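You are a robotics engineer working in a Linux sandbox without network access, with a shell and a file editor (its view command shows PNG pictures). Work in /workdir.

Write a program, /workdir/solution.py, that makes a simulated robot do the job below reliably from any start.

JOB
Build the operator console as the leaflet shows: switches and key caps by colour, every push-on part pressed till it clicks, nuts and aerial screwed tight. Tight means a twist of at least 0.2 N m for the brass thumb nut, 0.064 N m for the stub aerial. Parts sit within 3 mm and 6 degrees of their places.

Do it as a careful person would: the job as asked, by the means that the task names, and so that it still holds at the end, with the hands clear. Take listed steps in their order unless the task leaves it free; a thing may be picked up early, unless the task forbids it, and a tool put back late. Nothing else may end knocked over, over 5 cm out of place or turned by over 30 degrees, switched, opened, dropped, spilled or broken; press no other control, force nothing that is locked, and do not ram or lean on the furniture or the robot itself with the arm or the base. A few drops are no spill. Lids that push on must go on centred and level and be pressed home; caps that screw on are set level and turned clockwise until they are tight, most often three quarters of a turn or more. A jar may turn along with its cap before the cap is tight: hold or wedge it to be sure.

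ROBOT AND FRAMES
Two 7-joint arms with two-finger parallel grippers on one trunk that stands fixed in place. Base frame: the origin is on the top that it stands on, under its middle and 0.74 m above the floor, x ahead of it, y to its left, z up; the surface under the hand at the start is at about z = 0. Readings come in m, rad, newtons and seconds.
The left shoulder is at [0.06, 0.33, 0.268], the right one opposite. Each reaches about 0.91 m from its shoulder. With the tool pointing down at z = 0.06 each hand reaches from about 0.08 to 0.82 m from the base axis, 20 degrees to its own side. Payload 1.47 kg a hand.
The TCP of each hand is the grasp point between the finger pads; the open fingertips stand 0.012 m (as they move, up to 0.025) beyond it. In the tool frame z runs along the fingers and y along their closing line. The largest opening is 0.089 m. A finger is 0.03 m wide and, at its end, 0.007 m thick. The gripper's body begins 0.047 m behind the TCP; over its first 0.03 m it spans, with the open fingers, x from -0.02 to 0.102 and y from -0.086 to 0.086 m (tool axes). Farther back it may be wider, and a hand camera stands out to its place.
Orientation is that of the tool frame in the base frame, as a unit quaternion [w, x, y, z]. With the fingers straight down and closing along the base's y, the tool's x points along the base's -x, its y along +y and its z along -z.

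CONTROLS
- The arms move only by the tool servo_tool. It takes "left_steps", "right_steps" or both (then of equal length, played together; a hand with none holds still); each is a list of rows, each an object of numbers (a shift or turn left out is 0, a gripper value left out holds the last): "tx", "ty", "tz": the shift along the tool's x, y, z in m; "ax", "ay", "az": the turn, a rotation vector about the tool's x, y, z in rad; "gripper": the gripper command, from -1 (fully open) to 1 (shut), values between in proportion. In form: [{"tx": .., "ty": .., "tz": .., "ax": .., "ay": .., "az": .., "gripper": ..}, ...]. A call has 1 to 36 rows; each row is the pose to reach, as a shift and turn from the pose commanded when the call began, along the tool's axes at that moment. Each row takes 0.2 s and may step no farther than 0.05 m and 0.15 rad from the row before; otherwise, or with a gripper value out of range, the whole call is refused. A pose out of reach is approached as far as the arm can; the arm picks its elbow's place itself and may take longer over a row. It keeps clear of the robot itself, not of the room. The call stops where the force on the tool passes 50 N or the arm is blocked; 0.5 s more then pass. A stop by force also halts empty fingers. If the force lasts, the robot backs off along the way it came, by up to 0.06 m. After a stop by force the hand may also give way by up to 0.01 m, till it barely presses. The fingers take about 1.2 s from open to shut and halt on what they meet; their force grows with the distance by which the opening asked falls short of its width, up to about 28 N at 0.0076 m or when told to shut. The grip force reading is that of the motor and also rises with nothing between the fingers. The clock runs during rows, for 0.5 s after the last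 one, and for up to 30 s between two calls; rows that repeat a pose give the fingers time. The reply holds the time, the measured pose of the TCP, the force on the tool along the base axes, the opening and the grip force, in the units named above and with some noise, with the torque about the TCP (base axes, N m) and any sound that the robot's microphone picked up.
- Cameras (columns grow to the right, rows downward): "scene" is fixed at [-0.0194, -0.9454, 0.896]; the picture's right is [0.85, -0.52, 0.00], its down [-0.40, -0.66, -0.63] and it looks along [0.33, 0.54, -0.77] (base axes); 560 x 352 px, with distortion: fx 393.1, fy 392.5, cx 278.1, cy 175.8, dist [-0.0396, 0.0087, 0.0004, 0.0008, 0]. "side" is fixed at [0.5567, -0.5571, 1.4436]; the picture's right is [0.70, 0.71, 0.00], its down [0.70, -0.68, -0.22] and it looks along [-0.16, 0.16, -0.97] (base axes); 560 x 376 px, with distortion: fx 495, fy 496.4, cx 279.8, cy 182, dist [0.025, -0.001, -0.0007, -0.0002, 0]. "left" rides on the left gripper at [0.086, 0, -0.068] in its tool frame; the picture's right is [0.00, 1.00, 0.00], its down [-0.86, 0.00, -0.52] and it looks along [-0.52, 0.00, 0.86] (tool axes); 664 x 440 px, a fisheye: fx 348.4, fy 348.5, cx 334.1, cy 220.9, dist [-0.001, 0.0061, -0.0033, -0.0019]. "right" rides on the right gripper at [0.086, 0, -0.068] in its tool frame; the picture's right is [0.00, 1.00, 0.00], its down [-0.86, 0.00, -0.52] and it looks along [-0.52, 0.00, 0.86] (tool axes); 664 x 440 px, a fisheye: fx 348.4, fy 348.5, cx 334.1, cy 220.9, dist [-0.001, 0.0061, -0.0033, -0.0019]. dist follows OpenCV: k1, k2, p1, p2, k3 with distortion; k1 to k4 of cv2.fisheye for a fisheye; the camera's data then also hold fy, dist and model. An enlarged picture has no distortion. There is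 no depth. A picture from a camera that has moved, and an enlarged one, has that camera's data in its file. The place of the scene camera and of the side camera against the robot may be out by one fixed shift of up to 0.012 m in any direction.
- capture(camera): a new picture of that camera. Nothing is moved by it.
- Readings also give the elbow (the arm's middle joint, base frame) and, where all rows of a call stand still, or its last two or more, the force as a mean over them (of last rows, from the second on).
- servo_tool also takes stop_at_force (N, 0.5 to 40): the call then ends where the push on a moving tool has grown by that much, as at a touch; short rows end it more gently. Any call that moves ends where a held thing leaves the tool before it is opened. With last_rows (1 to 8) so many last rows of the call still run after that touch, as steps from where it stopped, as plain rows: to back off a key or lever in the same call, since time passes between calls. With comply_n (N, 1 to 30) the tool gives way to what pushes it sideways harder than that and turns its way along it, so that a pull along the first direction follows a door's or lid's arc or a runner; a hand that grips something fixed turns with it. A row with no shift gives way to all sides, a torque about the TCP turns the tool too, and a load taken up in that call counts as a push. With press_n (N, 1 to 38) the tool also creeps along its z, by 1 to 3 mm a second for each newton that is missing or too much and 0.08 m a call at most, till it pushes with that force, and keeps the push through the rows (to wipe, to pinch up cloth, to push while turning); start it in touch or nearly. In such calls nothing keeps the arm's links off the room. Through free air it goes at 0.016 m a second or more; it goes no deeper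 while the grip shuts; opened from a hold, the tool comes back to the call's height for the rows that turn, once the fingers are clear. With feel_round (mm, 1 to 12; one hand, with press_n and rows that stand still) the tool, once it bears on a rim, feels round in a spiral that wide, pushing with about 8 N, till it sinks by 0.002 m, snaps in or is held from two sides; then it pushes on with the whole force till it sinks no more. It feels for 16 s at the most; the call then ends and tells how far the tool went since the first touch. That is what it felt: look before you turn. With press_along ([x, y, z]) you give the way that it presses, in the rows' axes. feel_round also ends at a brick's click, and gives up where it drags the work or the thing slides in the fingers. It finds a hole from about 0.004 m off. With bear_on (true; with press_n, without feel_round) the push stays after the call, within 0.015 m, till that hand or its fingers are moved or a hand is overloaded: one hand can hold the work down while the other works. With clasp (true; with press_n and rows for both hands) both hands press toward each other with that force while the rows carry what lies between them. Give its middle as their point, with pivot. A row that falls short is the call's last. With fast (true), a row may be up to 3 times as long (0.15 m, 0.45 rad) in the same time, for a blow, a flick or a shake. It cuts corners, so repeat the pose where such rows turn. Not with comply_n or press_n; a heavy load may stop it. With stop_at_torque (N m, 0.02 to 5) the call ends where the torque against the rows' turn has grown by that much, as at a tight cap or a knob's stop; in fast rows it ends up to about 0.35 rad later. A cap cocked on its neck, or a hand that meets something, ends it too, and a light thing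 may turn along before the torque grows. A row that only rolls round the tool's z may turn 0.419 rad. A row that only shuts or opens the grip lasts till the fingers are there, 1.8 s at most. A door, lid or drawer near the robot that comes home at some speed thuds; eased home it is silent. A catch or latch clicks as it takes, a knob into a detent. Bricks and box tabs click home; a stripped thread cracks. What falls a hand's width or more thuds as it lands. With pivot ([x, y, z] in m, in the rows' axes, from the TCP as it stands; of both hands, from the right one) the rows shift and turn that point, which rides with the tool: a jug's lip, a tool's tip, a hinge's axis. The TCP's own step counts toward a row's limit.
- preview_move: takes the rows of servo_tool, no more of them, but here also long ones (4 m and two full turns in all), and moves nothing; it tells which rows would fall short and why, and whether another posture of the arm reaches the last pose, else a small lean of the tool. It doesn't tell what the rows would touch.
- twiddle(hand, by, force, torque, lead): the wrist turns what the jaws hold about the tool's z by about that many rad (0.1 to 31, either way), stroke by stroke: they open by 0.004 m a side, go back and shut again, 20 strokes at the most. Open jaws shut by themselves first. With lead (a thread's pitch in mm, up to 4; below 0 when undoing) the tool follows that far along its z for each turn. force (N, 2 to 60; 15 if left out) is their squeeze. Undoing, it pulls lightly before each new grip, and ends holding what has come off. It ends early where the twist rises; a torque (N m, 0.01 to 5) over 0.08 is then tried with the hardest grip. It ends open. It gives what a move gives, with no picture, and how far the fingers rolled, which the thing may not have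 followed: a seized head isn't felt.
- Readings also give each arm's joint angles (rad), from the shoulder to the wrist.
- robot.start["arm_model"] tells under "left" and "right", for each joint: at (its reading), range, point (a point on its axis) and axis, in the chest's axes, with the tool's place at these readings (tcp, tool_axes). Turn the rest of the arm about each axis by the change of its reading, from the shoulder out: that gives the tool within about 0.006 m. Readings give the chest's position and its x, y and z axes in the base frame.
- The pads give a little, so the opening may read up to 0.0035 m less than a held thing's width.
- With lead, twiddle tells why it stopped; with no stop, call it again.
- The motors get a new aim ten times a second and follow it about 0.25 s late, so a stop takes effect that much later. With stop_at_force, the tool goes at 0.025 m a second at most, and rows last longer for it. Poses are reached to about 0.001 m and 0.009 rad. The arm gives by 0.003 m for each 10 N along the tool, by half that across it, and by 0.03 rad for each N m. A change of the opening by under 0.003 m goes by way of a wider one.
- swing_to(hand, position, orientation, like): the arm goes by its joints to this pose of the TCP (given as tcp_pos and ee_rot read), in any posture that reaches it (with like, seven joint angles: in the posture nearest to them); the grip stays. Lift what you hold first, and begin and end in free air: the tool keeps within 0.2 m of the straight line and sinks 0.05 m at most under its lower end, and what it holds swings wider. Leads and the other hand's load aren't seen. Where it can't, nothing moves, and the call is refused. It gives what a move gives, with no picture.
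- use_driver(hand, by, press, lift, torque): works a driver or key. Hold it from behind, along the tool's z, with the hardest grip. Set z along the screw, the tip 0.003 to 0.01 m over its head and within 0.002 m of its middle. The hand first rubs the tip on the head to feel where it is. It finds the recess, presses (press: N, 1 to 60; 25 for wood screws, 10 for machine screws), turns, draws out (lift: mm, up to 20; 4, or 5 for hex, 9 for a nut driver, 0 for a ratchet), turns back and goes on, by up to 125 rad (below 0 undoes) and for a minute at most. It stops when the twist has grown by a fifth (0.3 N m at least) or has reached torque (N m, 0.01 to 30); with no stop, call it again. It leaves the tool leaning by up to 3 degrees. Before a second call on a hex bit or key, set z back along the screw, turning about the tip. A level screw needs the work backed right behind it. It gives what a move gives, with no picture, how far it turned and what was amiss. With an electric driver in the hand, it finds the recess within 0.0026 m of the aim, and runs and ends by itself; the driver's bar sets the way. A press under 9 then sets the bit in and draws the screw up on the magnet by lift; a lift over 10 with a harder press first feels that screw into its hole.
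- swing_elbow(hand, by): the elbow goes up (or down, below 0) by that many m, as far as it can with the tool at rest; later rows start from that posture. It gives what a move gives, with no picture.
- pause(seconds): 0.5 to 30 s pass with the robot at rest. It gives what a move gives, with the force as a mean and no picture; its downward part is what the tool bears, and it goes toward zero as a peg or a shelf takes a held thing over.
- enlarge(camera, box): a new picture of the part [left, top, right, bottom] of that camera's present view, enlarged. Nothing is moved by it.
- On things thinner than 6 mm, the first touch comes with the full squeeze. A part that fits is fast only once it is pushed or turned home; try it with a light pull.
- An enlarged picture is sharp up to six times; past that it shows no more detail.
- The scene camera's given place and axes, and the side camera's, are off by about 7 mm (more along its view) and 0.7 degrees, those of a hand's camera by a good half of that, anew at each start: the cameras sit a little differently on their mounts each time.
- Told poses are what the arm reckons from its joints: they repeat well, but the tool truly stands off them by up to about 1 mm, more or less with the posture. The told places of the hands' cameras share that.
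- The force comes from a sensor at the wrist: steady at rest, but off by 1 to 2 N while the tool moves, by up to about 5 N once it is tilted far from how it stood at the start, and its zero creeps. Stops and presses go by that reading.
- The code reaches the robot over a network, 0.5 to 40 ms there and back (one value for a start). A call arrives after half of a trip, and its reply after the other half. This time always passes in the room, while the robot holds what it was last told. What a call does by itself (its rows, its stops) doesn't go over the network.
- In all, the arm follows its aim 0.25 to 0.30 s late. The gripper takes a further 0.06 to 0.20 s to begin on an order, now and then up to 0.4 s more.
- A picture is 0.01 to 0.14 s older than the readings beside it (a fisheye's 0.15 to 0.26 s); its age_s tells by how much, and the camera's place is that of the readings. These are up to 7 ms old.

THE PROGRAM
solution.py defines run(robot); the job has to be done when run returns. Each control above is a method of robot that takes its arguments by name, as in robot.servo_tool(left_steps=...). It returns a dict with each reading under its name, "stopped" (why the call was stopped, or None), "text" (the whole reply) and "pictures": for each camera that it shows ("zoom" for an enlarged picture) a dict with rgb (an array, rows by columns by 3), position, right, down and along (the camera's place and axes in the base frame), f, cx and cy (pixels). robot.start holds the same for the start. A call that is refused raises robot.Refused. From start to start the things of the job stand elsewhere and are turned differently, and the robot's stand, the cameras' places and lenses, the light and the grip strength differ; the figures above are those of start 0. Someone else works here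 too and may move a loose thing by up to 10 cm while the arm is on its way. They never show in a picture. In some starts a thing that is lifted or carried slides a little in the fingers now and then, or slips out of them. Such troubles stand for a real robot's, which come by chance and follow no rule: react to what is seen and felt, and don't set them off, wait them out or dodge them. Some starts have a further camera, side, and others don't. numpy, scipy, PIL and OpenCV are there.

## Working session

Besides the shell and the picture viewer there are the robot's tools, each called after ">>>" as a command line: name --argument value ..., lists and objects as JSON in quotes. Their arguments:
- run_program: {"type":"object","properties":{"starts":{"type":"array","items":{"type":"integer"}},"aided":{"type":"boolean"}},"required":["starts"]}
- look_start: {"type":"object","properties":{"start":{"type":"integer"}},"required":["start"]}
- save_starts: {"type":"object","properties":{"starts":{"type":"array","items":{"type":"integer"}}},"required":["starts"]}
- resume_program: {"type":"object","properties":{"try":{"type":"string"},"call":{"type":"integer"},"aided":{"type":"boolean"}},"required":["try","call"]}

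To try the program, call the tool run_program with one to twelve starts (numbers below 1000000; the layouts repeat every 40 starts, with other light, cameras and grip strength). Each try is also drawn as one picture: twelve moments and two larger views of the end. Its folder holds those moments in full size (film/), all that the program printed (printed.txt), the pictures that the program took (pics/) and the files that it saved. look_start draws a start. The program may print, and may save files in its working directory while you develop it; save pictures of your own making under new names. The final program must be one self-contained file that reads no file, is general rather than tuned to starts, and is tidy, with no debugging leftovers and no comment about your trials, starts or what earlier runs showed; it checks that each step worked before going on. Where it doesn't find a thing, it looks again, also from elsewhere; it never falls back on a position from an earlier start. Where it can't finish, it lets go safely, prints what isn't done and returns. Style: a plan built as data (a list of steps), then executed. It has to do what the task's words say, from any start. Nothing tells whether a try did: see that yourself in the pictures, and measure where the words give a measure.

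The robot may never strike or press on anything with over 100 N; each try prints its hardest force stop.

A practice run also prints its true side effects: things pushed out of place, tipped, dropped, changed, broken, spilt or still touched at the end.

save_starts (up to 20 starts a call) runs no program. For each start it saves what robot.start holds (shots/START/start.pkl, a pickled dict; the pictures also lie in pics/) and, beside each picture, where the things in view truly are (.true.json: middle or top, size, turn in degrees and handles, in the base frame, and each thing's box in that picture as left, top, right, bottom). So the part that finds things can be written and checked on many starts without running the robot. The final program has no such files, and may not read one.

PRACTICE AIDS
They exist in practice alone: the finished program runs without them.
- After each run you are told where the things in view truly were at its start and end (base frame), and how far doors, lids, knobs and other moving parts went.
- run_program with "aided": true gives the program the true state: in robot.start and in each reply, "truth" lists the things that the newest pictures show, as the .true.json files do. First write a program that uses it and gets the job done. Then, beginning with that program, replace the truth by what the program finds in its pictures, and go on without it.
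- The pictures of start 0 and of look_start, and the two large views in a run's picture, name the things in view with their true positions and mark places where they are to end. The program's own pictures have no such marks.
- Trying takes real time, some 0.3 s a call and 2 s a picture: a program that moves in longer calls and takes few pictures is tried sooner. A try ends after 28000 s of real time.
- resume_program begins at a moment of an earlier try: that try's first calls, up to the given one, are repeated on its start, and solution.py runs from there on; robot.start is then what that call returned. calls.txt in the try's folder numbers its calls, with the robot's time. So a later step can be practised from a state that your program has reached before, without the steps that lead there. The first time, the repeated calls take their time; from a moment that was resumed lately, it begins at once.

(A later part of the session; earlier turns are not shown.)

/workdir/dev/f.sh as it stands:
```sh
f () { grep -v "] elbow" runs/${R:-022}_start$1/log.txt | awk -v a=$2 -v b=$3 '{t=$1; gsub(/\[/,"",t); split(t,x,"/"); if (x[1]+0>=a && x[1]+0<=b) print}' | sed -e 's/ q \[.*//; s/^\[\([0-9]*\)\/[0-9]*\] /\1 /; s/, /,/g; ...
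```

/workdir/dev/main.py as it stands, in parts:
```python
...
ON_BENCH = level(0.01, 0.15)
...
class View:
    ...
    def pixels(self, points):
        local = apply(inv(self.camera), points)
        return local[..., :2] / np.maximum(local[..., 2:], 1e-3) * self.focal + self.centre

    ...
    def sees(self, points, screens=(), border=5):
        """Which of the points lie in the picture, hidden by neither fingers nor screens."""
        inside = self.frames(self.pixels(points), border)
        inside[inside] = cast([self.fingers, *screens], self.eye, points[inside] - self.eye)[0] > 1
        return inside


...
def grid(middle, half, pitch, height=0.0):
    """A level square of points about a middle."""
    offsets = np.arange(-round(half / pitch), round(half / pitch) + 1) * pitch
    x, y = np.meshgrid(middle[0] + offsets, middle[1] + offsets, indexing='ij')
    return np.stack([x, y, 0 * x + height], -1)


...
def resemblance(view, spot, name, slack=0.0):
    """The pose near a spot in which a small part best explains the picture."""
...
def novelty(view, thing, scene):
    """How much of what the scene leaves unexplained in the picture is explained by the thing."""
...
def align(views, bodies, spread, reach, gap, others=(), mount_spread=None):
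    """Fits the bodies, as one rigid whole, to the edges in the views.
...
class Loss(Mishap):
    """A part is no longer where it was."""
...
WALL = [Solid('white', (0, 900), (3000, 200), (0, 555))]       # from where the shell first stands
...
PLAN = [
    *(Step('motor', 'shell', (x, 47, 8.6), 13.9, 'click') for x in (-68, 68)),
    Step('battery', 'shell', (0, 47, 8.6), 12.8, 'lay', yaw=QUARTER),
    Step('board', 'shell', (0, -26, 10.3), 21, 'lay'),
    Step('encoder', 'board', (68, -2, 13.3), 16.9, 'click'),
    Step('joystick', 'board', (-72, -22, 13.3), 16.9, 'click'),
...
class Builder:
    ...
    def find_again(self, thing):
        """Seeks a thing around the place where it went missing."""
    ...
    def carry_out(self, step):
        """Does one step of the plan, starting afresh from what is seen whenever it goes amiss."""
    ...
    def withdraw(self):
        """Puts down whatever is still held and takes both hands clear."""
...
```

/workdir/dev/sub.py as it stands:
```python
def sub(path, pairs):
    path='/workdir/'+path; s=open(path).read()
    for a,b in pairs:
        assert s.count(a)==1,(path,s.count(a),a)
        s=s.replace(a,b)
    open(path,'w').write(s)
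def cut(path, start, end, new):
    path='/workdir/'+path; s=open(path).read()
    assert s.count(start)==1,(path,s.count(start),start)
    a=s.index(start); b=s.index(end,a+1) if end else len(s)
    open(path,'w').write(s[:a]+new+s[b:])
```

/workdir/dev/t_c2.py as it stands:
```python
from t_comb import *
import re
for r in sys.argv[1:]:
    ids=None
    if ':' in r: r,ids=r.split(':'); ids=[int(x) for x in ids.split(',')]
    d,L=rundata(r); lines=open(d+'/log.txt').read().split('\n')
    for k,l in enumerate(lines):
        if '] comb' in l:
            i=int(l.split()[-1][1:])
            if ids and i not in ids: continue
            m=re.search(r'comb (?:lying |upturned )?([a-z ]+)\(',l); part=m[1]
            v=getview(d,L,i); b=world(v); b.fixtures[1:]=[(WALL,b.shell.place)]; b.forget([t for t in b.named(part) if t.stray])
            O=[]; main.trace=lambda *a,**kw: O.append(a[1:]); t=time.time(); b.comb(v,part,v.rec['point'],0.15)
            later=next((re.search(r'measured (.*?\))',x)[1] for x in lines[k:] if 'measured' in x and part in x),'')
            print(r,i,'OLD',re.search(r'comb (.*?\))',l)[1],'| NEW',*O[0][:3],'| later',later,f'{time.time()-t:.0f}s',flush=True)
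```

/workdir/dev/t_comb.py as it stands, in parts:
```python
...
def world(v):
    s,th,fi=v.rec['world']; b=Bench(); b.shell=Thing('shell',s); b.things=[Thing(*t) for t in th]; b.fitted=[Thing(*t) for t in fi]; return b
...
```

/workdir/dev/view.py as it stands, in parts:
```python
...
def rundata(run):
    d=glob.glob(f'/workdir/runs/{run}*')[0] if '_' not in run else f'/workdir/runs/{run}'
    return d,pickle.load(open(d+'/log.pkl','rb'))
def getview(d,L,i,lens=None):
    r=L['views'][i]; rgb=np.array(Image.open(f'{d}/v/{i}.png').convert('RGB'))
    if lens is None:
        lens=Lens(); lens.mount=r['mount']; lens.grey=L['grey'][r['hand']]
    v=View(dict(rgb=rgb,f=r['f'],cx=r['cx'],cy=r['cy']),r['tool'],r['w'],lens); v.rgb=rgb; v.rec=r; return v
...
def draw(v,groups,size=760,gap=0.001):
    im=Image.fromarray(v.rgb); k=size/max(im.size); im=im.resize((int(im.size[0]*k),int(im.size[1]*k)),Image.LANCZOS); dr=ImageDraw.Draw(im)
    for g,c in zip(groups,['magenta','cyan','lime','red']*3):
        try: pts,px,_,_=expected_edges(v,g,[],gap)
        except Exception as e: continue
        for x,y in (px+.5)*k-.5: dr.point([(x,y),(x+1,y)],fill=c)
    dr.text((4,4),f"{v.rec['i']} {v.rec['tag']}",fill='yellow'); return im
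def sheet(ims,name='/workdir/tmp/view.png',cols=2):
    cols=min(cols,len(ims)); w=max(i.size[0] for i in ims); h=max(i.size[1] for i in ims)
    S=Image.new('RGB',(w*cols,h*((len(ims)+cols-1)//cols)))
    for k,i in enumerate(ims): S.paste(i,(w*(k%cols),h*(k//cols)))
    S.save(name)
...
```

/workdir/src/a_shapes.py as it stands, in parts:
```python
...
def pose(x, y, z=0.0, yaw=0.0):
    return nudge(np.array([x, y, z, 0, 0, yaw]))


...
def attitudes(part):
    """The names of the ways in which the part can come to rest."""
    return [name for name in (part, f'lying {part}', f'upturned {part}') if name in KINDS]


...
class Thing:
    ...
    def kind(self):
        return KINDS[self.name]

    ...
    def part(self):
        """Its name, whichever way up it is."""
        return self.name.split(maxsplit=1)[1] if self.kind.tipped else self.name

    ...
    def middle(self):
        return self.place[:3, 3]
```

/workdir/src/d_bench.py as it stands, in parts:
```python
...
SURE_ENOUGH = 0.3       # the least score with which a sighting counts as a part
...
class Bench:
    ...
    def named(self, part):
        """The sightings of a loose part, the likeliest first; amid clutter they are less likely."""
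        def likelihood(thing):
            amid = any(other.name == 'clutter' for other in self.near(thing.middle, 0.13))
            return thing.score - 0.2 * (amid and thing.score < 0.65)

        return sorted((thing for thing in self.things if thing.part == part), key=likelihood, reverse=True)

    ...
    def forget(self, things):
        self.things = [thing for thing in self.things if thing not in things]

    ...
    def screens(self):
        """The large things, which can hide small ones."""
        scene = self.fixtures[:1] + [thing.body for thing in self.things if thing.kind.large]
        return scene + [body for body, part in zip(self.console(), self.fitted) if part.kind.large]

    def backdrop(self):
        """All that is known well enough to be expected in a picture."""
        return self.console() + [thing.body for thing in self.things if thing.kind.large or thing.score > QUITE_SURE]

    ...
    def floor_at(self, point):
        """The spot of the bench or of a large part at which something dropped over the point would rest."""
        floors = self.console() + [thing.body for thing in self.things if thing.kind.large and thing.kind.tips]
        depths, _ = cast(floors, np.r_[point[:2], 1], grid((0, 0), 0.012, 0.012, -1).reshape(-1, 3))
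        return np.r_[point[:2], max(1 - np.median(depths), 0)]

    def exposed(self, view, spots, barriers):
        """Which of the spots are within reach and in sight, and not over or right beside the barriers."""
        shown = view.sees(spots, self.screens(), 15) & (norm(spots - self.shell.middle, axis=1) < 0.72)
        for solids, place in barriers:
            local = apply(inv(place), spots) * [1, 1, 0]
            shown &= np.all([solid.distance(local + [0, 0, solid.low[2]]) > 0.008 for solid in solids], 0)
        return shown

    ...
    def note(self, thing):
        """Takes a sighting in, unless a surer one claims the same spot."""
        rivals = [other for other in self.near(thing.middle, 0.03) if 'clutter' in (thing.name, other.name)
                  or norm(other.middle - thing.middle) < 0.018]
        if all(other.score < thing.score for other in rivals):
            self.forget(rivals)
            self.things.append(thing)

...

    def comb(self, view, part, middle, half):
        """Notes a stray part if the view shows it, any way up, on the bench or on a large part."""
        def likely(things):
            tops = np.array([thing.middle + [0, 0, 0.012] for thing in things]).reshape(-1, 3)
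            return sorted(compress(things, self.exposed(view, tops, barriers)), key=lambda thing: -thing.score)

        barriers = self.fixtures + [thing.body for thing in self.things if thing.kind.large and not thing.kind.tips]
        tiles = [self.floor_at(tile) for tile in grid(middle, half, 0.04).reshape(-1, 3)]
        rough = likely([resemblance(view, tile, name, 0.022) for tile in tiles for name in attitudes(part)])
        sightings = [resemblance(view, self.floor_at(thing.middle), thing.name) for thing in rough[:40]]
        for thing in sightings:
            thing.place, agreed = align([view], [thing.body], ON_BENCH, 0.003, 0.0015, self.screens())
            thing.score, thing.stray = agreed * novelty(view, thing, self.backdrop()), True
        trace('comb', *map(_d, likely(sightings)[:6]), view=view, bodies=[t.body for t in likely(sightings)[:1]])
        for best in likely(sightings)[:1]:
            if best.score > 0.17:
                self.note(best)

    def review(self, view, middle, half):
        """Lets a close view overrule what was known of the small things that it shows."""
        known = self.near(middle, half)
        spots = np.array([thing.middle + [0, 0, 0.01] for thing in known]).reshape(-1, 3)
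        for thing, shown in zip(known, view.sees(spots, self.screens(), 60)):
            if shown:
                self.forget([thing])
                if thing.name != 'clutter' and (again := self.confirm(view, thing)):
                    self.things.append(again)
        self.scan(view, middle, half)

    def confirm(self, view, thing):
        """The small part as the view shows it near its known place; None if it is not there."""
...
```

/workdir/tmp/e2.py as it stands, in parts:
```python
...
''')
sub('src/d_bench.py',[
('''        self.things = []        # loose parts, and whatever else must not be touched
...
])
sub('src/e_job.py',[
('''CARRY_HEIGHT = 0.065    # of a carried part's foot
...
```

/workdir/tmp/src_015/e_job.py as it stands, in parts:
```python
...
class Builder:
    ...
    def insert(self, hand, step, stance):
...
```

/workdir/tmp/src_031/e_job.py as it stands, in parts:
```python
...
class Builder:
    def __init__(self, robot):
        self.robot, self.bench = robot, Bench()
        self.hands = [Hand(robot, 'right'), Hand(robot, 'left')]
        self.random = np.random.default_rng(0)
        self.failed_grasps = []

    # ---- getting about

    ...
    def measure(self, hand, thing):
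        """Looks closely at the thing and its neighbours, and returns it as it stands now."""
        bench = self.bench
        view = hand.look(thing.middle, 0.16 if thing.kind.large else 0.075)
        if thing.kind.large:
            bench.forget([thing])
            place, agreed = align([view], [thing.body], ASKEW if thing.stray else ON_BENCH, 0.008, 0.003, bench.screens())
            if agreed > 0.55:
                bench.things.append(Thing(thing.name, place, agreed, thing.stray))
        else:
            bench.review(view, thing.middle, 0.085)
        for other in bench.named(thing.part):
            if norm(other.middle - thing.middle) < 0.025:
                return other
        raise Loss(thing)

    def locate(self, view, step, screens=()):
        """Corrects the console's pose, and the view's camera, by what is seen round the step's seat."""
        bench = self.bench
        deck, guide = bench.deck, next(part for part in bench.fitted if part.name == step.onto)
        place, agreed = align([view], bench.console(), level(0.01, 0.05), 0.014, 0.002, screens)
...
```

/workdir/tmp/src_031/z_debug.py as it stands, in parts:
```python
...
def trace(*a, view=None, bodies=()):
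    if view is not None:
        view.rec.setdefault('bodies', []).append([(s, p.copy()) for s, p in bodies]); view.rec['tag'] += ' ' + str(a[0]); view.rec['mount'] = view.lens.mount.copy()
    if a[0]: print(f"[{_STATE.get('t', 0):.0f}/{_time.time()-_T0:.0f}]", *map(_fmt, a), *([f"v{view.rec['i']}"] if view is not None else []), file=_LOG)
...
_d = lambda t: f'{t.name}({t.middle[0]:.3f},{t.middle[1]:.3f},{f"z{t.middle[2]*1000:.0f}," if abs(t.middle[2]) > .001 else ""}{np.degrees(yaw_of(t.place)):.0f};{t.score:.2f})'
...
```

```bash
cd /workdir; python3 - <<'E'
import sys; sys.path.insert(0,'dev')
from sub import *
cut('src/d_bench.py','    def comb(self','    def review(','''    def comb(self, view, part, middle, half):
        """Notes a stray part if the view shows it, any way up, on the bench or on a large part."""
        def likely(things):
            tops = np.array([thing.middle + [0, 0, 0.012] for thing in things]).reshape(-1, 3)
            return sorted(compress(things, self.exposed(view, tops, barriers)), key=lambda thing: -thing.score)

        barriers = self.fixtures + [thing.body for thing in self.things if thing.kind.large and not thing.kind.tips]
        tiles, sightings = [self.floor_at(tile) for tile in grid(middle, half, 0.04).reshape(-1, 3)], []
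        for rough in likely([resemblance(view, tile, name, 0.022) for tile in tiles for name in attitudes(part)])[:40]:
            if all(other.name != rough.name or norm((other.middle - rough.middle)[:2]) > 0.006 for other in sightings):
                thing = resemblance(view, self.floor_at(rough.middle), rough.name)
                thing.place, agreed = align([view], [thing.body], ON_BENCH, 0.003, 0.0015, self.screens())
                thing.score, thing.stray = agreed * novelty(view, thing, self.backdrop()), True
                sightings.append(thing)
        trace('comb', *map(_d, likely(sightings)[:6]), view=view, bodies=[t.body for t in likely(sightings)[:1]])
        for best in likely(sightings)[:1]:
            if best.score > 0.17:
                self.note(best)

''')
sub('src/e_job.py',[('''            bench.review(view, thing.middle, 0.085)
        for other in bench.named(thing.part):''','''            bench.review(view, thing.middle, 0.085)
            if thing.score < SURE_ENOUGH:
                bench.forget([thing])
        for other in bench.named(thing.part):''')])
E
cd dev; (OMP_NUM_THREADS=1 timeout 570 python3 t_c2.py 024_start107 024_start110 024_start112 024_start114 024_start115 024_start82 024_start98 028_start152 > ../tmp/c2a.txt 2>&1 &); sleep 8;  OMP_NUM_THREADS=1 timeout 560 python3 t_c2.py 031_start103 031_start105 031_start106 031_start125 031_start84 031_start88 031_start92 031_start95 022_start36 022_start38 022_start48 022_start66 > ../tmp/c2b.txt 2>&1; sleep 15; cat ../tmp/c2a.txt ../tmp/c2b.txt | sed -E 's/_start/ /; s/,z-?0,/,/g; s/\(0\./(./g; s/,(-?)0\./,\1./g' | awk '{print substr($0,1,230)}'
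```

```text
024 107 48 OLD joystick(.509,.193,16;0.64) | NEW joystick(.509,.193,16;0.64) lying joystick(.530,.205,-155;0.25) lying joystick(.530,.205,-155;0.25) | later joystick(.509,.193,16;0.79) 14s
024 110 29 OLD motor(.485,-.018,0;0.59) | NEW motor(.485,-.018,0;0.59) upturned motor(.486,-.019,-0;0.20) lying motor(.474,-.011,157;0.18) | later motor(.485,-.018,-0;0.55) 11s
024 112 23 OLD upturned motor(.435,-.114,0;0.46) | NEW upturned motor(.435,-.114,0;0.46) lying motor(.438,-.115,-140;0.23) upturned motor(.440,-.192,0;0.03) | later lying motor(.440,-.117,-142;0.26) 10s
024 112 33 OLD lying motor(.375,-.079,-159;0.54) | NEW lying motor(.375,-.079,-159;0.54) upturned motor(.373,-.081,-0;0.38) lying motor(.394,-.076,19;0.10) | later lying motor(.376,-.082,-162;0.42) 11s
024 112 68 OLD blue switch(.267,-.652,-2;0.74) | NEW blue switch(.267,-.652,-2;0.74) lying blue switch(.267,-.660,88;0.32) lying blue switch(.267,-.660,88;0.32) | later blue switch(.267,-.652,-2;0.75) 12s
024 114 101 OLD grip(.480,-.533,-0;0.87) | NEW grip(.480,-.533,-0;0.87) lying grip(.479,-.533,140;0.54) lying grip(.479,-.533,140;0.54) | later grip(.479,-.533,0;0.82) 13s
024 115 31 OLD battery(.649,-.133,62;0.87) | NEW battery(.649,-.133,62;0.87) battery(.649,-.133,62;0.87) battery(.649,-.133,62;0.87) | later battery(.649,-.133,62;0.69) 17s
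024 115 90 OLD lying blue cap(.187,-.564,166;0.77) | NEW lying blue cap(.187,-.564,166;0.77) lying blue cap(.187,-.564,166;0.77) lying blue cap(.187,-.564,-14;0.77) | later lying blue cap(.187,-.564,-13;0.61) 11s
024 115 115 OLD grip(.488,-.582,-0;0.87) | NEW grip(.488,-.582,-0;0.87) upturned grip(.489,-.584,0;0.49) lying grip(.492,-.589,-76;0.31) | later grip(.488,-.582,0;0.81) 13s
024 82 50 OLD lying joystick(.435,-.105,-178;0.15) | NEW lying joystick(.435,-.105,-178;0.15) lying joystick(.435,-.105,-178;0.15) lying joystick(.435,-.105,-178;0.15) | later joystick(.522,-.061,69;0.80) 15s
024 82 51 OLD lying joystick(.253,.046,-0;0.13) | NEW lying joystick(.431,-.050,-127;0.04) lying joystick(.429,.035,180;0.03) lying joystick(.405,.100,13;0.02) | later joystick(.522,-.061,69;0.80) 16s
024 82 52 OLD lying joystick(.589,-.081,175;0.29) | NEW lying joystick(.434,-.044,-178;0.11) lying joystick(.431,-.048,178;0.08) lying joystick(.431,-.048,178;0.08) | later joystick(.522,-.061,69;0.80) 16s
024 82 53 OLD lying joystick(.253,-.072,-0;0.13) | NEW lying joystick(.253,-.090,-0;0.15) lying joystick(.253,-.090,-0;0.15) lying joystick(.253,-.051,0;0.11) | later joystick(.522,-.061,69;0.80) 17s
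024 82 54 OLD lying joystick(.564,-.008,-179;0.18) | NEW lying joystick(.716,.273,127;0.09) lying joystick(.716,.273,127;0.09) lying joystick(.625,.214,110;0.08) | later joystick(.522,-.061,69;0.80) 16s
024 98 75 OLD lying nut(.416,.200,-92;0.69) | NEW lying nut(.416,.200,-92;0.69) lying nut(.416,.200,-92;0.69) lying nut(.416,.200,-92;0.69) | later lying nut(.416,.199,-91;0.68) 14s
028 152 45 OLD lying joystick(.481,-.190,180;0.16) | NEW lying joystick(.384,-.155,177;0.10) lying joystick(.384,-.155,177;0.10) lying joystick(.382,-.299,-131;0.09) | later joystick(.441,-.267,49;0.67) 16s
028 152 46 OLD lying joystick(.202,-.160,0;0.16) | NEW lying joystick(.472,-.112,180;0.08) lying joystick(.223,-.150,163;0.07) lying joystick(.472,-.043,180;0.06) | later joystick(.441,-.267,49;0.67) 15s
028 152 47 OLD lying joystick(.487,-.121,179;0.14) | NEW lying joystick(.393,-.307,-125;0.05) lying joystick(.393,-.307,-125;0.05) joystick(.441,-.265,50;0.04) | later joystick(.441,-.267,49;0.67) 15s
028 152 48 OLD joystick(.442,-.267,49;0.11) | NEW joystick(.442,-.267,49;0.11) lying joystick(.152,-.328,-178;0.09) lying joystick(.152,-.328,-178;0.09) | later joystick(.441,-.267,49;0.67) 18s
028 152 49 OLD lying joystick(.488,-.136,180;0.14) | NEW joystick(.467,-.211,0;0.03) joystick(.467,-.033,-0;0.03) joystick(.467,-.033,-0;0.03) | later joystick(.441,-.267,49;0.67) 19s
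031 103 53 OLD lying blue switch(.390,-.519,37;0.58) | NEW blue switch(.373,-.237,z9,-1;0.05) lying blue switch(.377,-.230,z13,-125;0.02) lying blue switch(.377,-.230,z13,-125;0.02) | later blue switch(.396,-.513,38;0.78) 13s
031 105 49 OLD encoder(.252,-.256,26;0.64) | NEW encoder(.252,-.256,26;0.64) encoder(.252,-.256,26;0.64) lying encoder(.257,-.266,118;0.25) | later encoder(.251,-.257,27;0.40) 13s
031 106 80 OLD green switch(.212,.114,2;0.71) | NEW green switch(.212,.114,2;0.71) lying green switch(.204,.114,1;0.30) lying green switch(.204,.114,1;0.30) | later green switch(.212,.114,2;0.79) 12s
031 106 96 OLD nut(.443,.202,-0;0.60) | NEW nut(.443,.202,0;0.60) nut(.443,.202,0;0.60) upturned nut(.442,.202,0;0.35) | later nut(.450,.271,0;0.55) 12s
031 125 91 OLD green cap(.291,-.437,-0;0.85) | NEW green cap(.291,-.437,-0;0.85) green cap(.291,-.437,-0;0.85) upturned green cap(.290,-.437,0;0.65) | later green cap(.291,-.437,-0;0.86) 10s
031 84 41 OLD encoder(.269,-.533,48;0.61) | NEW encoder(.269,-.533,48;0.61) lying encoder(.274,-.536,139;0.32) lying encoder(.274,-.536,139;0.32) | later encoder(.269,-.533,48;0.42) 13s
031 88 24 OLD lying motor(.079,-.385,20;0.37) | NEW upturned motor(.381,-.347,z9,-0;0.09) upturned motor(.212,-.251,-0;0.05) motor(.382,-.347,z9,-0;0.04) | later motor(.352,.025,-0;0.53) 10s
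031 88 25 OLD lying motor(.581,-.421,-17;0.23) | NEW lying motor(.369,-.553,-108;0.00) upturned motor(.369,-.551,-0;-0.01) lying motor(.389,-.553,-108;-0.03) | later motor(.352,.025,-0;0.53) 11s
031 88 26 OLD lying motor(.084,-.274,75;0.14) | NEW upturned motor(.187,-.231,z3,0;0.04) upturned motor(.187,-.231,z3,0;0.04) upturned motor(.126,-.223,z3,0;0.01) | later motor(.352,.025,-0;0.53) 11s
031 88 27 OLD motor(.352,.026,-0;0.45) | NEW motor(.352,.026,-0;0.45) upturned motor(.354,.024,-0;0.19) upturned motor(.450,-.239,-0;0.03) | later motor(.352,.025,-0;0.53) 12s
031 88 54 OLD joystick(.501,-.282,44;0.65) | NEW joystick(.501,-.282,44;0.65) lying joystick(.410,-.302,z9,-1;0.20) lying joystick(.410,-.302,-1;0.20) | later joystick(.501,-.282,45;0.78) 16s
031 92 76 OLD nut(.752,.008,0;0.78) | NEW nut(.752,.008,-0;0.78) upturned nut(.753,.008,0;0.50) lying nut(.751,.008,-178;0.27) | later nut(.753,.008,-0;0.89) 13s
031 95 61 OLD green switch(.340,-.466,32;0.57) | NEW green switch(.340,-.466,32;0.57) lying green switch(.334,-.470,34;0.24) lying green switch(.334,-.470,34;0.24) | later green switch(.339,-.464,35;0.72) 13s
022 36 90 OLD green cap(.401,-.311,-0;0.70) | NEW green cap(.401,-.311,0;0.70) green cap(.401,-.311,-0;0.70) green cap(.401,-.311,-0;0.70) | later green cap(.401,-.311,0;0.69) 12s
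022 38 81 OLD blue cap(.450,-.384,-0;0.07) | NEW blue cap(.450,-.384,-0;0.07) lying blue cap(.626,-.469,68;0.02) lying blue cap(.615,-.464,68;0.02) | later blue cap(.450,-.385,-0;0.83) 13s
022 38 82 OLD blue cap(.450,-.384,-0;0.01) | NEW blue cap(.450,-.384,-0;0.01) blue cap(.450,-.384,-0;0.01) lying blue cap(.362,-.067,180;-0.00) | later blue cap(.450,-.385,-0;0.83) 13s
022 38 83 OLD blue cap(.450,-.385,0;0.02) | NEW lying blue cap(.550,-.277,-15;0.03) lying blue cap(.546,-.320,-19;0.03) blue cap(.450,-.385,0;0.02) | later blue cap(.450,-.385,-0;0.83) 12s
022 38 84 OLD upturned blue cap(.449,-.385,0;0.17) | NEW upturned blue cap(.449,-.385,0;0.17) blue cap(.450,-.385,0;0.07) lying blue cap(.238,-.299,-18;-0.03) | later blue cap(.450,-.385,-0;0.83) 9s
022 38 85 OLD lying blue cap(.753,-.234,54;0.00) | NEW lying blue cap(.561,-.103,-14;0.03) lying blue cap(.566,-.022,-15;0.03) lying blue cap(.553,-.229,-4;0.03) | later blue cap(.450,-.385,-0;0.83) 11s
022 48 62 OLD lying green switch(.271,-.393,z9,-2;-0.07) | NEW lying green switch(.427,-.323,180;-0.01) lying green switch(.429,-.516,-180;-0.01) lying green switch(.271,-.379,z17,2;-0.04) | later lying green switch(.353,-.676,8;0
022 48 63 OLD lying green switch(.353,-.676,9;0.86) | NEW lying green switch(.353,-.676,9;0.86) lying green switch(.353,-.676,9;0.86) lying green switch(.353,-.676,9;0.86) | later lying green switch(.353,-.676,8;0.71) 14s
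022 48 80 OLD nut(.480,-.029,-0;0.90) | NEW nut(.480,-.029,0;0.90) nut(.480,-.029,-0;0.90) nut(.480,-.029,0;0.90) | later nut(.480,-.029,-0;0.72) 15s
022 66 47 OLD joystick(.526,.298,58;0.59) | NEW joystick(.526,.298,58;0.59) lying joystick(.508,.308,-33;0.18) lying joystick(.518,.276,78;0.16) | later joystick(.613,.337,57;0.74) 20s
022 66 49 OLD joystick(.614,.337,57;0.65) | NEW joystick(.614,.337,57;0.65) lying joystick(.594,.351,-37;0.13) lying joystick(.594,.351,-37;0.12) | later joystick(.613,.337,57;0.74) 18s
```

```bash
cd /workdir/dev; cat > t_m.py <<'E'
from t_comb import *
d,L=rundata('031_start103'); v=getview(d,L,53); b=world(v); b.fixtures[1:]=[(WALL,b.shell.place)]
p=np.array([[.390,-.519,.012]]); print(v.rec['point'], v.pixels(p), v.image.shape, v.sees(p), v.sees(p,b.screens(),15), b.floor_at(p[0]), [ (t.name,t.middle.round(3)) for t in b.things if t.kind.large], b.shell.middle)
for bar in b.fixtures+[t.body for t in b.things if t.kind.large]: print(b.exposed(v,p,[bar]))
sheet([draw(v,[],700)])
E
OMP_NUM_THREADS=1 timeout 400 python3 t_m.py; cd ..; source dev/f.sh; grep -n -B4 -A8 "v53" runs/031_start103/log.txt | cut -c1-200 | head -24
```

```text
[ 0.328  -0.3202  0.    ] [[657.2513 269.6919]] (664, 664, 3) [ True] [False] [ 0.39  -0.519  0.   ] [('ball', array([ 0.556,  0.222, -0.   ])), ('plate', array([0.197, 0.107, 0.   ])), ('leaflet', array([ 0.621, -0.238, -0.   ]))] [ 0.3352 -0.2152  0.    ]
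[False]
[False]
[False]
[False]
[False]
133-[482/710] held 0.46 [-0.185, -0.069, -4.599] v52
134-[484/712] picked right w 0.0152 gf 27.90 [0.45, -0.65, 0.1, -2.93, -0.0] q [-0.4, 0.3, -0.3, 2.1, 0.1, 0.8, -1.0]
135-[486/714] !! servo_tool stopped in row 10 (right hand): the held thing left the tool; the commanded pose is now the measured one []
136-[487/715] MISHAP the blue switch is no longer where it was
137:[493/722] observe [0.328, -0.32] v53
138:[493/730] comb lying blue switch(0.390,-0.519,37;0.58) lying blue switch(0.243,-0.146,0;-0.00) lying blue switch(0.418,-0.341,126;-0.01) lying blue switch(0.427,-0.174,180;-0.01) lying blue switch
139-[507/743] measured blue switch(0.396,-0.513,38;0.78) moved [-0.2, 1.2] v54
140-[516/752] held 0.29 [0.788, -0.056, -1.504] v55
141-[518/754] picked right w 0.0147 gf 28.30 [0.4, -0.51, 0.1, 2.24, -0.0] q [-0.8, -0.1, 0.3, 2.5, 0.0, 0.7, 0.4]
142-[524/766] held 0.25 [-0.051, -0.054, -2.387] v56
143-[524/766] whole 0.80 [0.1, -0.1, 0.0]mm [0, 0, -3]mrad
144-[524/766] deck 0.91 [-0.1, 0.1, 0.0]mm [0, 0, 2]mrad
145-[524/766] guide 0.91 [0.0, 0.0, 0.0]mm [0, 0, 0]mrad v56
146-[524/766] held 0.31 [-0.167, -0.074, -3.384] v56
```

```bash
cd /workdir; python3 - <<'E'
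import sys; sys.path.insert(0,'dev')
from sub import *
sub('src/e_job.py',[('''            if thing.score < SURE_ENOUGH:
                bench.forget([thing])
        for other''','''        for other''')])
sub('src/d_bench.py',[('''            if shown:
                self.forget([thing])
                if thing.name != 'clutter' and (again := self.confirm(view, thing)):
                    self.things.append(again)
''','''            if shown or (thing.stray and thing.score < SURE_ENOUGH):
                self.forget([thing])
            if shown and thing.name != 'clutter' and (again := self.confirm(view, thing)):
                self.things.append(again)
''')])
E
cat dev/mkexp.py; cat tmp/e1.py; sed -n 160,180p runs/031_start93/calls.txt | cut -c1-120
```

```text
# usage: mkexp.py RUN k codefile  -> solution.py that restores the bench of snapshot k and runs exp(B, robot)
import sys,pickle,glob
L=pickle.load(open(f'/workdir/runs/{sys.argv[1]}/log.pkl','rb')); s=L['snaps'][int(sys.argv[2])]
src=''.join(open(f).read() for f in sorted(glob.glob('/workdir/src/[a-z]_*.py')))
src+=f'''
_SNAP = pickle.loads({s!r})
def _run(robot):
    B = Builder(robot); b = B.bench; s = _SNAP; _STATE['n'] = _STATE.get('n', 0)
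    b.shell = Thing('shell', s['shell']); b.things = [Thing(*t) for t in s['things']]; b.fitted = [Thing(*t) for t in s['fitted']]; b.fixtures[1:] = [(WALL, b.shell.place)]
    for h, (m, g) in zip(B.hands, s['lens']): h.lens.mount = m; h.lens.grey = g
    exp(B, robot, s['step'])
'''+open(sys.argv[3]).read()
open('/workdir/solution.py','w').write(src); print('snapshot call',pickle.loads(s)['call'])
def exp(B, robot, k):
    for step in PLAN[k:k + 3]: B.carry_out(step)
    B.withdraw()
160 217.7 s servo_tool
161 220.9 s servo_tool
162 221.6 s servo_tool
163 221.7 s preview_move
164 224.7 s servo_tool
165 227.8 s servo_tool
166 228.8 s pause
167 228.8 s enlarge
168 231.7 s servo_tool
169 232.7 s servo_tool
170 233.7 s servo_tool
171 236.4 s servo_tool
172 237.8 s servo_tool
173 238.8 s pause
174 238.8 s enlarge
175 240.5 s servo_tool
176 240.5 s preview_move
177 242.7 s servo_tool
178 244.1 s servo_tool
179 245.2 s servo_tool
180 245.9 s servo_tool
```

```bash
cd /workdir; cat > tmp/e2.py <<'E'
def exp(B, robot, k):
    B.bench.forget(B.bench.named('motor'))
    B.find_again(Thing('motor', pose(0.384, -0.274)))
    for step in PLAN[k:k + 2]: B.carry_out(step)
    B.withdraw()
E
python3 dev/mkexp.py 031_start93 1 tmp/e2.py
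```

```text
snapshot call 155
```

>>> resume_program --try "031_start93" --call 178

```text
start 93: the program ran to its end; ended at 1833 s after 586 calls; force stops 0; side effects: none; picture: runs/032_start93/film.png
truly, at the start (base frame, m): battery pack middle [0.362, 0.222, 0.01], turned 93.0 degrees; circuit board middle [0.193, -0.474, 0.009], turned 69.0 degrees; face plate middle [0.166, 0.11, 0.009], turned 101.0 degrees; rumble motor middle [0.446, -0.018, 0.011], turned 162.0 degrees; brass thumb nut middle [0.576, 0.064, 0.008], turned -161.0 degrees; rumble motor middle [0.392, -0.034, 0.011], turned -105.0 degrees; brass thumb nut middle [0.389, 0.02, 0.008], turned -91.0 degrees; joystick module middle [0.499, -0.073, 0.018], turned -54.0 degrees; joystick grip middle [0.463, -0.661, 0.019], turned -150.0 degrees; encoder module middle [0.515, -0.542, 0.017], turned 156.0 degrees; speed knob middle [0.298, -0.638, 0.008], turned 151.0 degrees; green key switch middle [0.344, -0.477, 0.016], turned -72.0 degrees; green key cap middle [0.516, -0.486, 0.007], turned 133.0 degrees; yellow key switch middle [0.33, -0.416, 0.016], turned 59.0 degrees; yellow key cap middle [0.401, -0.558, 0.007], turned 7.0 degrees; blue key switch middle [0.338, -0.512, 0.016], turned 50.0 degrees
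truly, at the end (base frame, m): battery pack middle [0.362, 0.222, 0.01], turned 93.0 degrees; circuit board middle [0.193, -0.474, 0.009], turned 69.0 degrees; face plate middle [0.166, 0.11, 0.009], turned 101.0 degrees; rumble motor middle [0.373, -0.232, 0.02], turned -21.0 degrees; brass thumb nut middle [0.576, 0.064, 0.008], turned -161.0 degrees; rumble motor middle [0.382, -0.147, 0.019], turned -60.0 degrees; brass thumb nut middle [0.389, 0.02, 0.008], turned -91.0 degrees; joystick module middle [0.499, -0.073, 0.018], turned -54.0 degrees; joystick grip middle [0.463, -0.661, 0.019], turned -150.0 degrees; encoder module middle [0.515, -0.542, 0.017], turned 156.0 degrees; speed knob middle [0.298, -0.638, 0.008], turned 151.0 degrees; green key switch middle [0.344, -0.477, 0.016], turned -72.0 degrees; green key cap middle [0.516, -0.486, 0.007], turned 133.0 degrees; yellow key switch middle [0.33, -0.416, 0.016], turned 59.0 degrees; yellow key cap middle [0.401, -0.558, 0.007], turned 7.0 degrees; blue key switch middle [0.338, -0.512, 0.016], turned 50.0 degrees
motor: the motor is no longer where it was
motor: the motor is no longer where it was
motor: the motor is no longer where it was
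motor: the motor is no longer where it was
motor: the motor is no longer where it was
motor: the motor is no longer where it was
motor: the motor is no longer where it was
motor: the motor is no longer where it was
motor: the motor is no longer where it was
motor: the motor is no longer where it was
motor: the motor is no longer where it was
motor: the motor is no longer where it was
Traceback (most recent call last):
  File "solution.py", line 1922, in run
    try: _run(_Spy(robot))
         ~~~~^^^^^^^^^^^^^
  File "solution.py", line 1933, in _run
    exp(B, robot, s['step'])
    ~~~^^^^^^^^^^^^^^^^^^^^^
  File "solution.py", line 1937, in exp
    for step in PLAN[k:k + 2]: B.carry_out(step)
                               ~~~~~~~~~~~^^^^^^
  File "solution.py", line 1918, in _co2
    trace('=====', step.part, 'call', _STATE['n']); return _co(self, step)
                                                           ~~~^^^^^^^^^^^^
  File "solution.py", line 1825, in carry_out
    raise Impasse(f'the {step.part} could not be fitted')
<run_path>.Impasse: the motor could not be fitted
```

```bash
cd /workdir; source dev/f.sh; R=032 f 93 0 800 150 | sed 's/ motor//g' | head -50; R=032 f 93 0 2000 170 | grep -E "measured|picked|MISHAP" | head -30
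```

```text
250 observe [0.386,-0.276] v0
250 comb upturned(0.377,-0.215,z9,0;0.01) upturned(0.442,-0.298,0;-0.00) upturned(0.248,-0.277,-0;-0.01) lying(0.246,-0.256,-1
266 observe [0.264,-0.142] v1
266 comb lying(0.373,-0.229,z9,-99;0.28) upturned(0.372,-0.231,z9,0;0.22) upturned(0.279,-0.140,z9,-0;0.12) upturned(0.282,-0.
283 observe [0.506,-0.399] v2
283 comb lying(0.375,-0.235,z9,151;0.14) upturned(0.357,-0.334,z9,-0;0.06) upturned(0.394,-0.223,z9,0;0.04) upturned(0.514,-0.
299 observe [0.274,-0.39] v3
299 comb upturned(0.195,-0.436,z3,-0;0.04) lying(0.250,-0.242,-164;0.00)(0.424,-0.327,0;-0.00) upturned(0.251,-0.240,-0;-0.04)
316 observe [0.503,-0.163] v4
316 comb upturned(0.499,-0.075,0;0.05) upturned(0.360,-0.219,z9,0;-0.03) upturned(0.383,-0.147,z9,-0;-0.03)(0.383,-0.147,z9,0;
316 ===== call 24
334 MISHAP the is no longer where it was
339 observe [0.387,-0.228] v6
339 comb upturned(0.382,-0.212,z9,-0;0.14) upturned(0.312,-0.076,0;-0.03) lying(0.298,-0.355,-105;-0.03) upturned(0.498,-0.076
356 observe [0.232,-0.113] v7
356 comb lying(0.373,-0.229,z9,-105;0.17) upturned(0.372,-0.229,z9,0;0.14) upturned(0.381,-0.147,z9,0;0.06)(0.371,-0.228,z9,0;
372 observe [0.496,-0.356] v8
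372 comb lying(0.375,-0.235,z9,150;0.12) upturned(0.513,-0.538,-0;0.07) upturned(0.393,-0.221,z9,0;0.03) upturned(0.358,-0.334
388 observe [0.228,-0.363] v9
388 comb lying(0.052,-0.255,109;0.08) lying(0.071,-0.255,113;0.08) lying(0.197,-0.436,z3,74;0.08) lying(0.372,-0.232,z9,-110;0
406 observe [0.501,-0.091] v10
406 comb upturned(0.404,-0.098,0;0.19) lying(0.377,-0.229,z13,-119;0.12) upturned(0.499,-0.074,0;0.08) lying(0.358,-0.095,z9,-
406 picked NONE
428 observe [0.404,-0.098] v11
432 observe [0.233,-0.145] v12
432 comb upturned(0.368,-0.230,z9,0;0.19) lying(0.371,-0.229,z9,-98;0.12)(0.369,-0.231,z9,0;0.03) upturned(0.278,-0.114,z9,-0;
448 observe [0.51,-0.152] v13
448 comb upturned(0.499,-0.075,-0;0.05) lying(0.344,-0.127,z9,-2;0.03) upturned(0.383,-0.147,z9,0;0.02) upturned(0.405,-0.248,
464 observe [0.262,-0.428] v14
464 comb lying(0.198,-0.439,z3,69;0.07) upturned(0.199,-0.438,z3,-0;0.01) lying(0.246,-0.248,-65;-0.00) lying(0.276,-0.331,z9,
481 observe [0.501,-0.427] v15
481 comb upturned(0.514,-0.539,0;0.03) upturned(0.358,-0.337,z9,-0;0.03) upturned(0.403,-0.335,z9,0;0.00) lying(0.512,-0.537,-
506 observe [0.25,0.162] v16
506 comb upturned(0.254,0.327,0;0.16) upturned(0.254,0.327,-0;0.16) lying(0.259,0.317,106;0.14) lying(0.097,0.139,z3,-93;-0.01
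523 observe [0.524,0.145] v17
523 comb lying(0.434,0.319,131;0.06) upturned(0.555,0.152,0;0.04) upturned(0.552,0.143,0;0.03) upturned(0.456,0.202,0;-0.00) l
545 observe [0.252,-0.721] v18
545 comb upturned(0.248,-0.729,0;0.05) lying(0.182,-0.758,-163;0.04) upturned(0.320,-0.729,0;0.04) lying(0.156,-0.757,-142;0.0
560 observe [0.527,-0.73] v19
560 comb upturned(0.512,-0.550,-0;0.05) upturned(0.522,-0.730,0;0.03) upturned(0.522,-0.730,0;0.03) lying(0.696,-0.755,-55;0.0
579 observe [0.255,0.432] v20
579 comb lying(0.347,0.337,-87;0.14) upturned(0.264,0.337,-0;0.12) lying(0.264,0.337,-129;0.12) upturned(0.336,0.410,-0;0.11) 
596 observe [0.52,0.46] v21
596 comb lying(0.544,0.472,-10;0.14)(0.358,0.403,-0;0.09) lying(0.345,0.396,-153;0.08) lying(0.432,0.476,163;0.08) lying
617 MISHAP the is no longer where it was
633 observe [0.384,-0.209] v23
633 comb upturned(0.379,-0.201,z9,0;-0.00) upturned(0.246,-0.256,0;-0.00) upturned(0.376,-0.353,0;-0.00) upturned(0.497,-0.076
647 observe [0.255,-0.135] v24
647 comb upturned(0.369,-0.229,z9,0;0.29) lying(0.372,-0.229,z9,-103;0.16) upturned(0.279,-0.114,z9,0;0.13) upturned(0.424,-0.
661 observe [0.517,-0.355] v25
334 MISHAP the motor is no longer where it was
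406 picked NONE
617 MISHAP the motor is no longer where it was
708 MISHAP the motor is no longer where it was
800 MISHAP the motor is no longer where it was
867 picked NONE
867 picked NONE
892 measured blue cap(0.472,-0.284,-0;0.58) moved [-0.4,-0.0] v40
905 picked right w 0.02 [0.47,-0.28,0.09,-3.14,-0.0]
914 picked NONE
1114 MISHAP the motor is no longer where it was
1223 MISHAP the motor is no longer where it was
1325 MISHAP the motor is no longer where it was
1433 MISHAP the motor is no longer where it was
1515 MISHAP the motor is no longer where it was
1576 picked NONE
1594 picked NONE
1632 MISHAP the motor is no longer where it was
1736 MISHAP the motor is no longer where it was
1833 MISHAP the motor is no longer where it was
```

```bash
cd /workdir/dev; cat > t_m.py <<'E'
from t_comb import *
d,L=rundata('032_start93'); ims=[]
ids=[r['i'] for r in L['views'] if not r['tag'] and norm(r['point'][:2]-[.373,-.23])<.015 and abs(r['point'][2])>.005]; print(ids)
for i in ids[:8]:
    v=getview(d,L,i); b=world(v); th=[t for t in b.named('motor') if norm(t.middle[:2]-[.373,-.23])<.015][0]; b.forget([th])
    out=[]
    for name in attitudes('motor'):
        t=resemblance(v,th.middle,name); r=t.score
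        t.place,ag=align([v],[t.body],ON_BENCH,0.003,0.0015,b.screens()); nv=novelty(v,t,b.backdrop()); t.score=r*ag*nv; out.append(t)
        print(i,main._d(t),f'res {r:.2f} ag {ag:.2f} nov {nv:.2f}',end=' | ')
    print()
    ims.append(draw(v,[[max(out,key=lambda t:t.score).body]],400,0.001).point(lambda x:min(255,x*1.6)))
sheet(ims,cols=4)
E
OMP_NUM_THREADS=1 timeout 400 python3 t_m.py | sed 's/ \?motor//g; s/(0[^)]*,z9,/(/g'
```

```text
[5, 22, 28, 34, 53, 59, 65]
5(-0;-0.01) res 0.19 ag 0.17 nov -0.36 | 5 lying(168;-0.01) res 0.29 ag 0.22 nov -0.16 | 5 upturned(-0;-0.02) res 0.30 ag 0.24 nov -0.30 | 
22(0;-0.00) res 0.19 ag 0.17 nov -0.13 | 22 lying(122;-0.00) res 0.29 ag 0.16 nov -0.00 | 22 upturned(-0;0.00) res 0.32 ag 0.19 nov 0.04 | 
28(0;-0.01) res 0.17 ag 0.15 nov -0.47 | 28 lying(-172;-0.02) res 0.27 ag 0.22 nov -0.37 | 28 upturned(-0;-0.02) res 0.28 ag 0.21 nov -0.28 | 
34(-0;-0.02) res 0.16 ag 0.20 nov -0.49 | 34 lying(-179;-0.01) res 0.26 ag 0.16 nov -0.30 | 34 upturned(-0;-0.01) res 0.25 ag 0.24 nov -0.23 | 
53(-0;-0.01) res 0.18 ag 0.10 nov -0.73 | 53 lying(162;-0.03) res 0.27 ag 0.19 nov -0.67 | 53 upturned(-0;-0.01) res 0.28 ag 0.25 nov -0.21 | 
59(0;-0.05) res 0.18 ag 0.30 nov -0.91 | 59 lying(105;-0.01) res 0.28 ag 0.21 nov -0.21 | 59 upturned(0;0.00) res 0.30 ag 0.27 nov 0.05 | 
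65(-0;-0.00) res 0.18 ag 0.12 nov -0.17 | 65 lying(130;0.00) res 0.29 ag 0.17 nov 0.01 | 65 upturned(0;-0.01) res 0.34 ag 0.09 nov -0.17 | 
```

View /workdir/tmp/view.png

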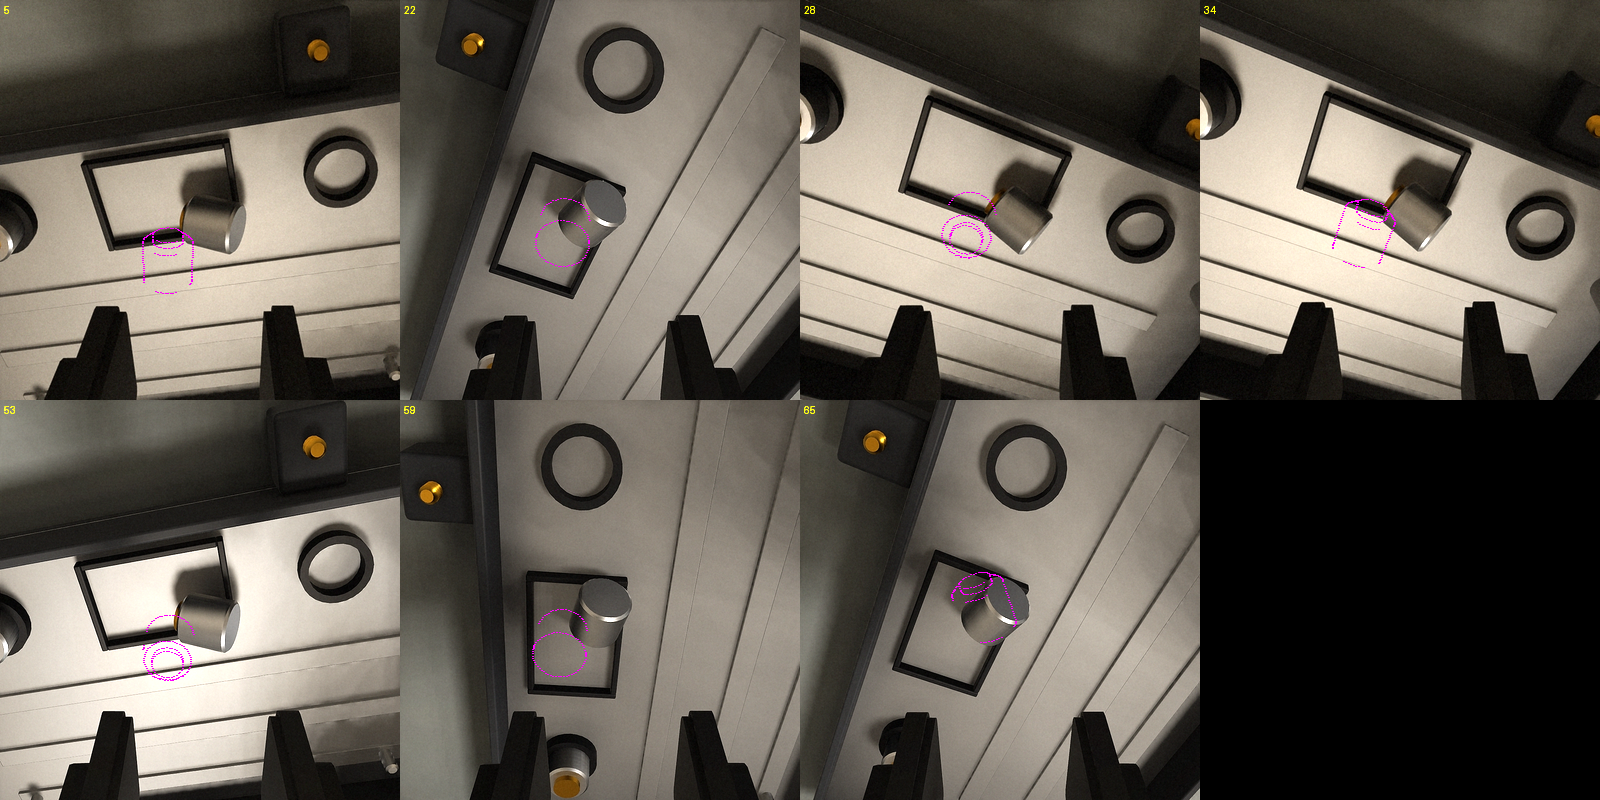

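```bash
cd /workdir; python3 - <<'E'
import sys; sys.path.insert(0,'dev')
from sub import *
sub('src/e_job.py',[('''                return other
        raise Loss(thing)
''','''                return other
        # Glare can hide a fallen part from close by; one that is sighted at the same spot again is felt for.
        if thing.stray and any(norm((other.middle - thing.middle)[:2]) < 0.008 for other in self.unconfirmed):
            return thing
        self.unconfirmed.append(thing)
        raise Loss(thing)
'''),('''        self.failed_grasps = []
''','''        self.failed_grasps = []
        self.unconfirmed = []       # sightings that a close view did not bear out
''')])
E
cat > tmp/e2.py <<'E'
def exp(B, robot, k):
    B.bench.forget(B.bench.named('motor')); _STATE['n'] = 1900 - 170
    t = Thing('lying motor', pose(0.373, -0.229, 0.0086, np.radians(-99)), 0.28, True)
    B.bench.things.append(t); B.unconfirmed.append(t)
    B.carry_out(PLAN[k])
E
python3 dev/mkexp.py 031_start93 1 tmp/e2.py
```

```text
snapshot call 155
```

>>> resume_program --try "031_start93" --call 178

```text
start 93: the program ran to its end; ended at 359 s after 81 calls; force stops 0; side effects: none; picture: runs/033_start93/film.png
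truly, at the start (base frame, m): battery pack middle [0.362, 0.222, 0.01], turned 93.0 degrees; circuit board middle [0.193, -0.474, 0.009], turned 69.0 degrees; face plate middle [0.166, 0.11, 0.009], turned 101.0 degrees; rumble motor middle [0.446, -0.018, 0.011], turned 162.0 degrees; brass thumb nut middle [0.576, 0.064, 0.008], turned -161.0 degrees; rumble motor middle [0.392, -0.034, 0.011], turned -105.0 degrees; brass thumb nut middle [0.389, 0.02, 0.008], turned -91.0 degrees; joystick module middle [0.499, -0.073, 0.018], turned -54.0 degrees; joystick grip middle [0.463, -0.661, 0.019], turned -150.0 degrees; encoder module middle [0.515, -0.542, 0.017], turned 156.0 degrees; speed knob middle [0.298, -0.638, 0.008], turned 151.0 degrees; green key switch middle [0.344, -0.477, 0.016], turned -72.0 degrees; green key cap middle [0.516, -0.486, 0.007], turned 133.0 degrees; yellow key switch middle [0.33, -0.416, 0.016], turned 59.0 degrees; yellow key cap middle [0.401, -0.558, 0.007], turned 7.0 degrees; blue key switch middle [0.338, -0.512, 0.016], turned 50.0 degrees
truly, at the end (base frame, m): battery pack middle [0.362, 0.222, 0.01], turned 93.0 degrees; circuit board middle [0.193, -0.474, 0.009], turned 69.0 degrees; face plate middle [0.166, 0.11, 0.009], turned 101.0 degrees; rumble motor middle [0.382, -0.283, 0.019], turned -162.0 degrees; brass thumb nut middle [0.576, 0.064, 0.008], turned -161.0 degrees; rumble motor middle [0.382, -0.147, 0.019], turned -60.0 degrees; brass thumb nut middle [0.389, 0.02, 0.008], turned -91.0 degrees; joystick module middle [0.499, -0.073, 0.018], turned -54.0 degrees; joystick grip middle [0.463, -0.661, 0.019], turned -150.0 degrees; encoder module middle [0.515, -0.542, 0.017], turned 156.0 degrees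; speed knob middle [0.298, -0.638, 0.008], turned 151.0 degrees; green key switch middle [0.344, -0.477, 0.016], turned -72.0 degrees; green key cap middle [0.516, -0.486, 0.007], turned 133.0 degrees; yellow key switch middle [0.33, -0.416, 0.016], turned 59.0 degrees; yellow key cap middle [0.401, -0.558, 0.007], turned 7.0 degrees; blue key switch middle [0.338, -0.512, 0.016], turned 50.0 degrees
```

```bash
cd /workdir; source dev/f.sh; R=033 f 93 0 2000 150 | head -50
```

```text
0 ===== motor call 1730
259 measured lying motor(0.373,-0.229,z9,-99;0.28) moved [0.0,0.0] v0
270 picked left w 0.02 [0.37,-0.23,0.1,1.41,0.0]
279 set down lying motor(0.480,-0.215,-99;1.00)
296 measured lying motor(0.480,-0.223,-98;0.38) moved [0.2,-7.9] v1
307 picked right w 0.0196 [0.48,-0.21,0.09,-1.71,-0.19]
323 set down motor(0.420,-0.035,127;1.00)
329 measured motor(0.416,-0.031,-0;0.42) moved [-4.0,4.2] v2
340 held 0.74 [0.131,0.21,-0.0] v3
341 picked right w 0.02 [0.42,-0.03,0.1,-2.36,0.0]
346 held 0.81 [-0.018,0.006,-0.0] v4
346 whole 0.80 [-0.1,0.3,-0.0]mm [0,0,1]
346 deck 0.80 [0.0,-0.0,0.0]mm [0,0,0]
346 guide 0.80 [-0.0,0.0,-0.0]mm [0,0,0] v4
346 held 0.81 [0.016,0.005,-0.0] v4
351 over 8.10 [-0.4,-0.3] F [0,0,-1]
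353 touch -0.80 [-0.5,-0.4] F [-1,0,-2] ['heard: snap']
358 whole 0.78 [0.1,-0.1,-0.0]mm [0,0,0]
358 deck 0.79 [-0.0,-0.0,0.0]mm [0,0,0]
358 guide 0.79 [-0.0,0.0,-0.0]mm [0,0,0] v5
358 after 0.96 [0.0,-0.0,0.1]mm [0,0,0] v5
358 end
```

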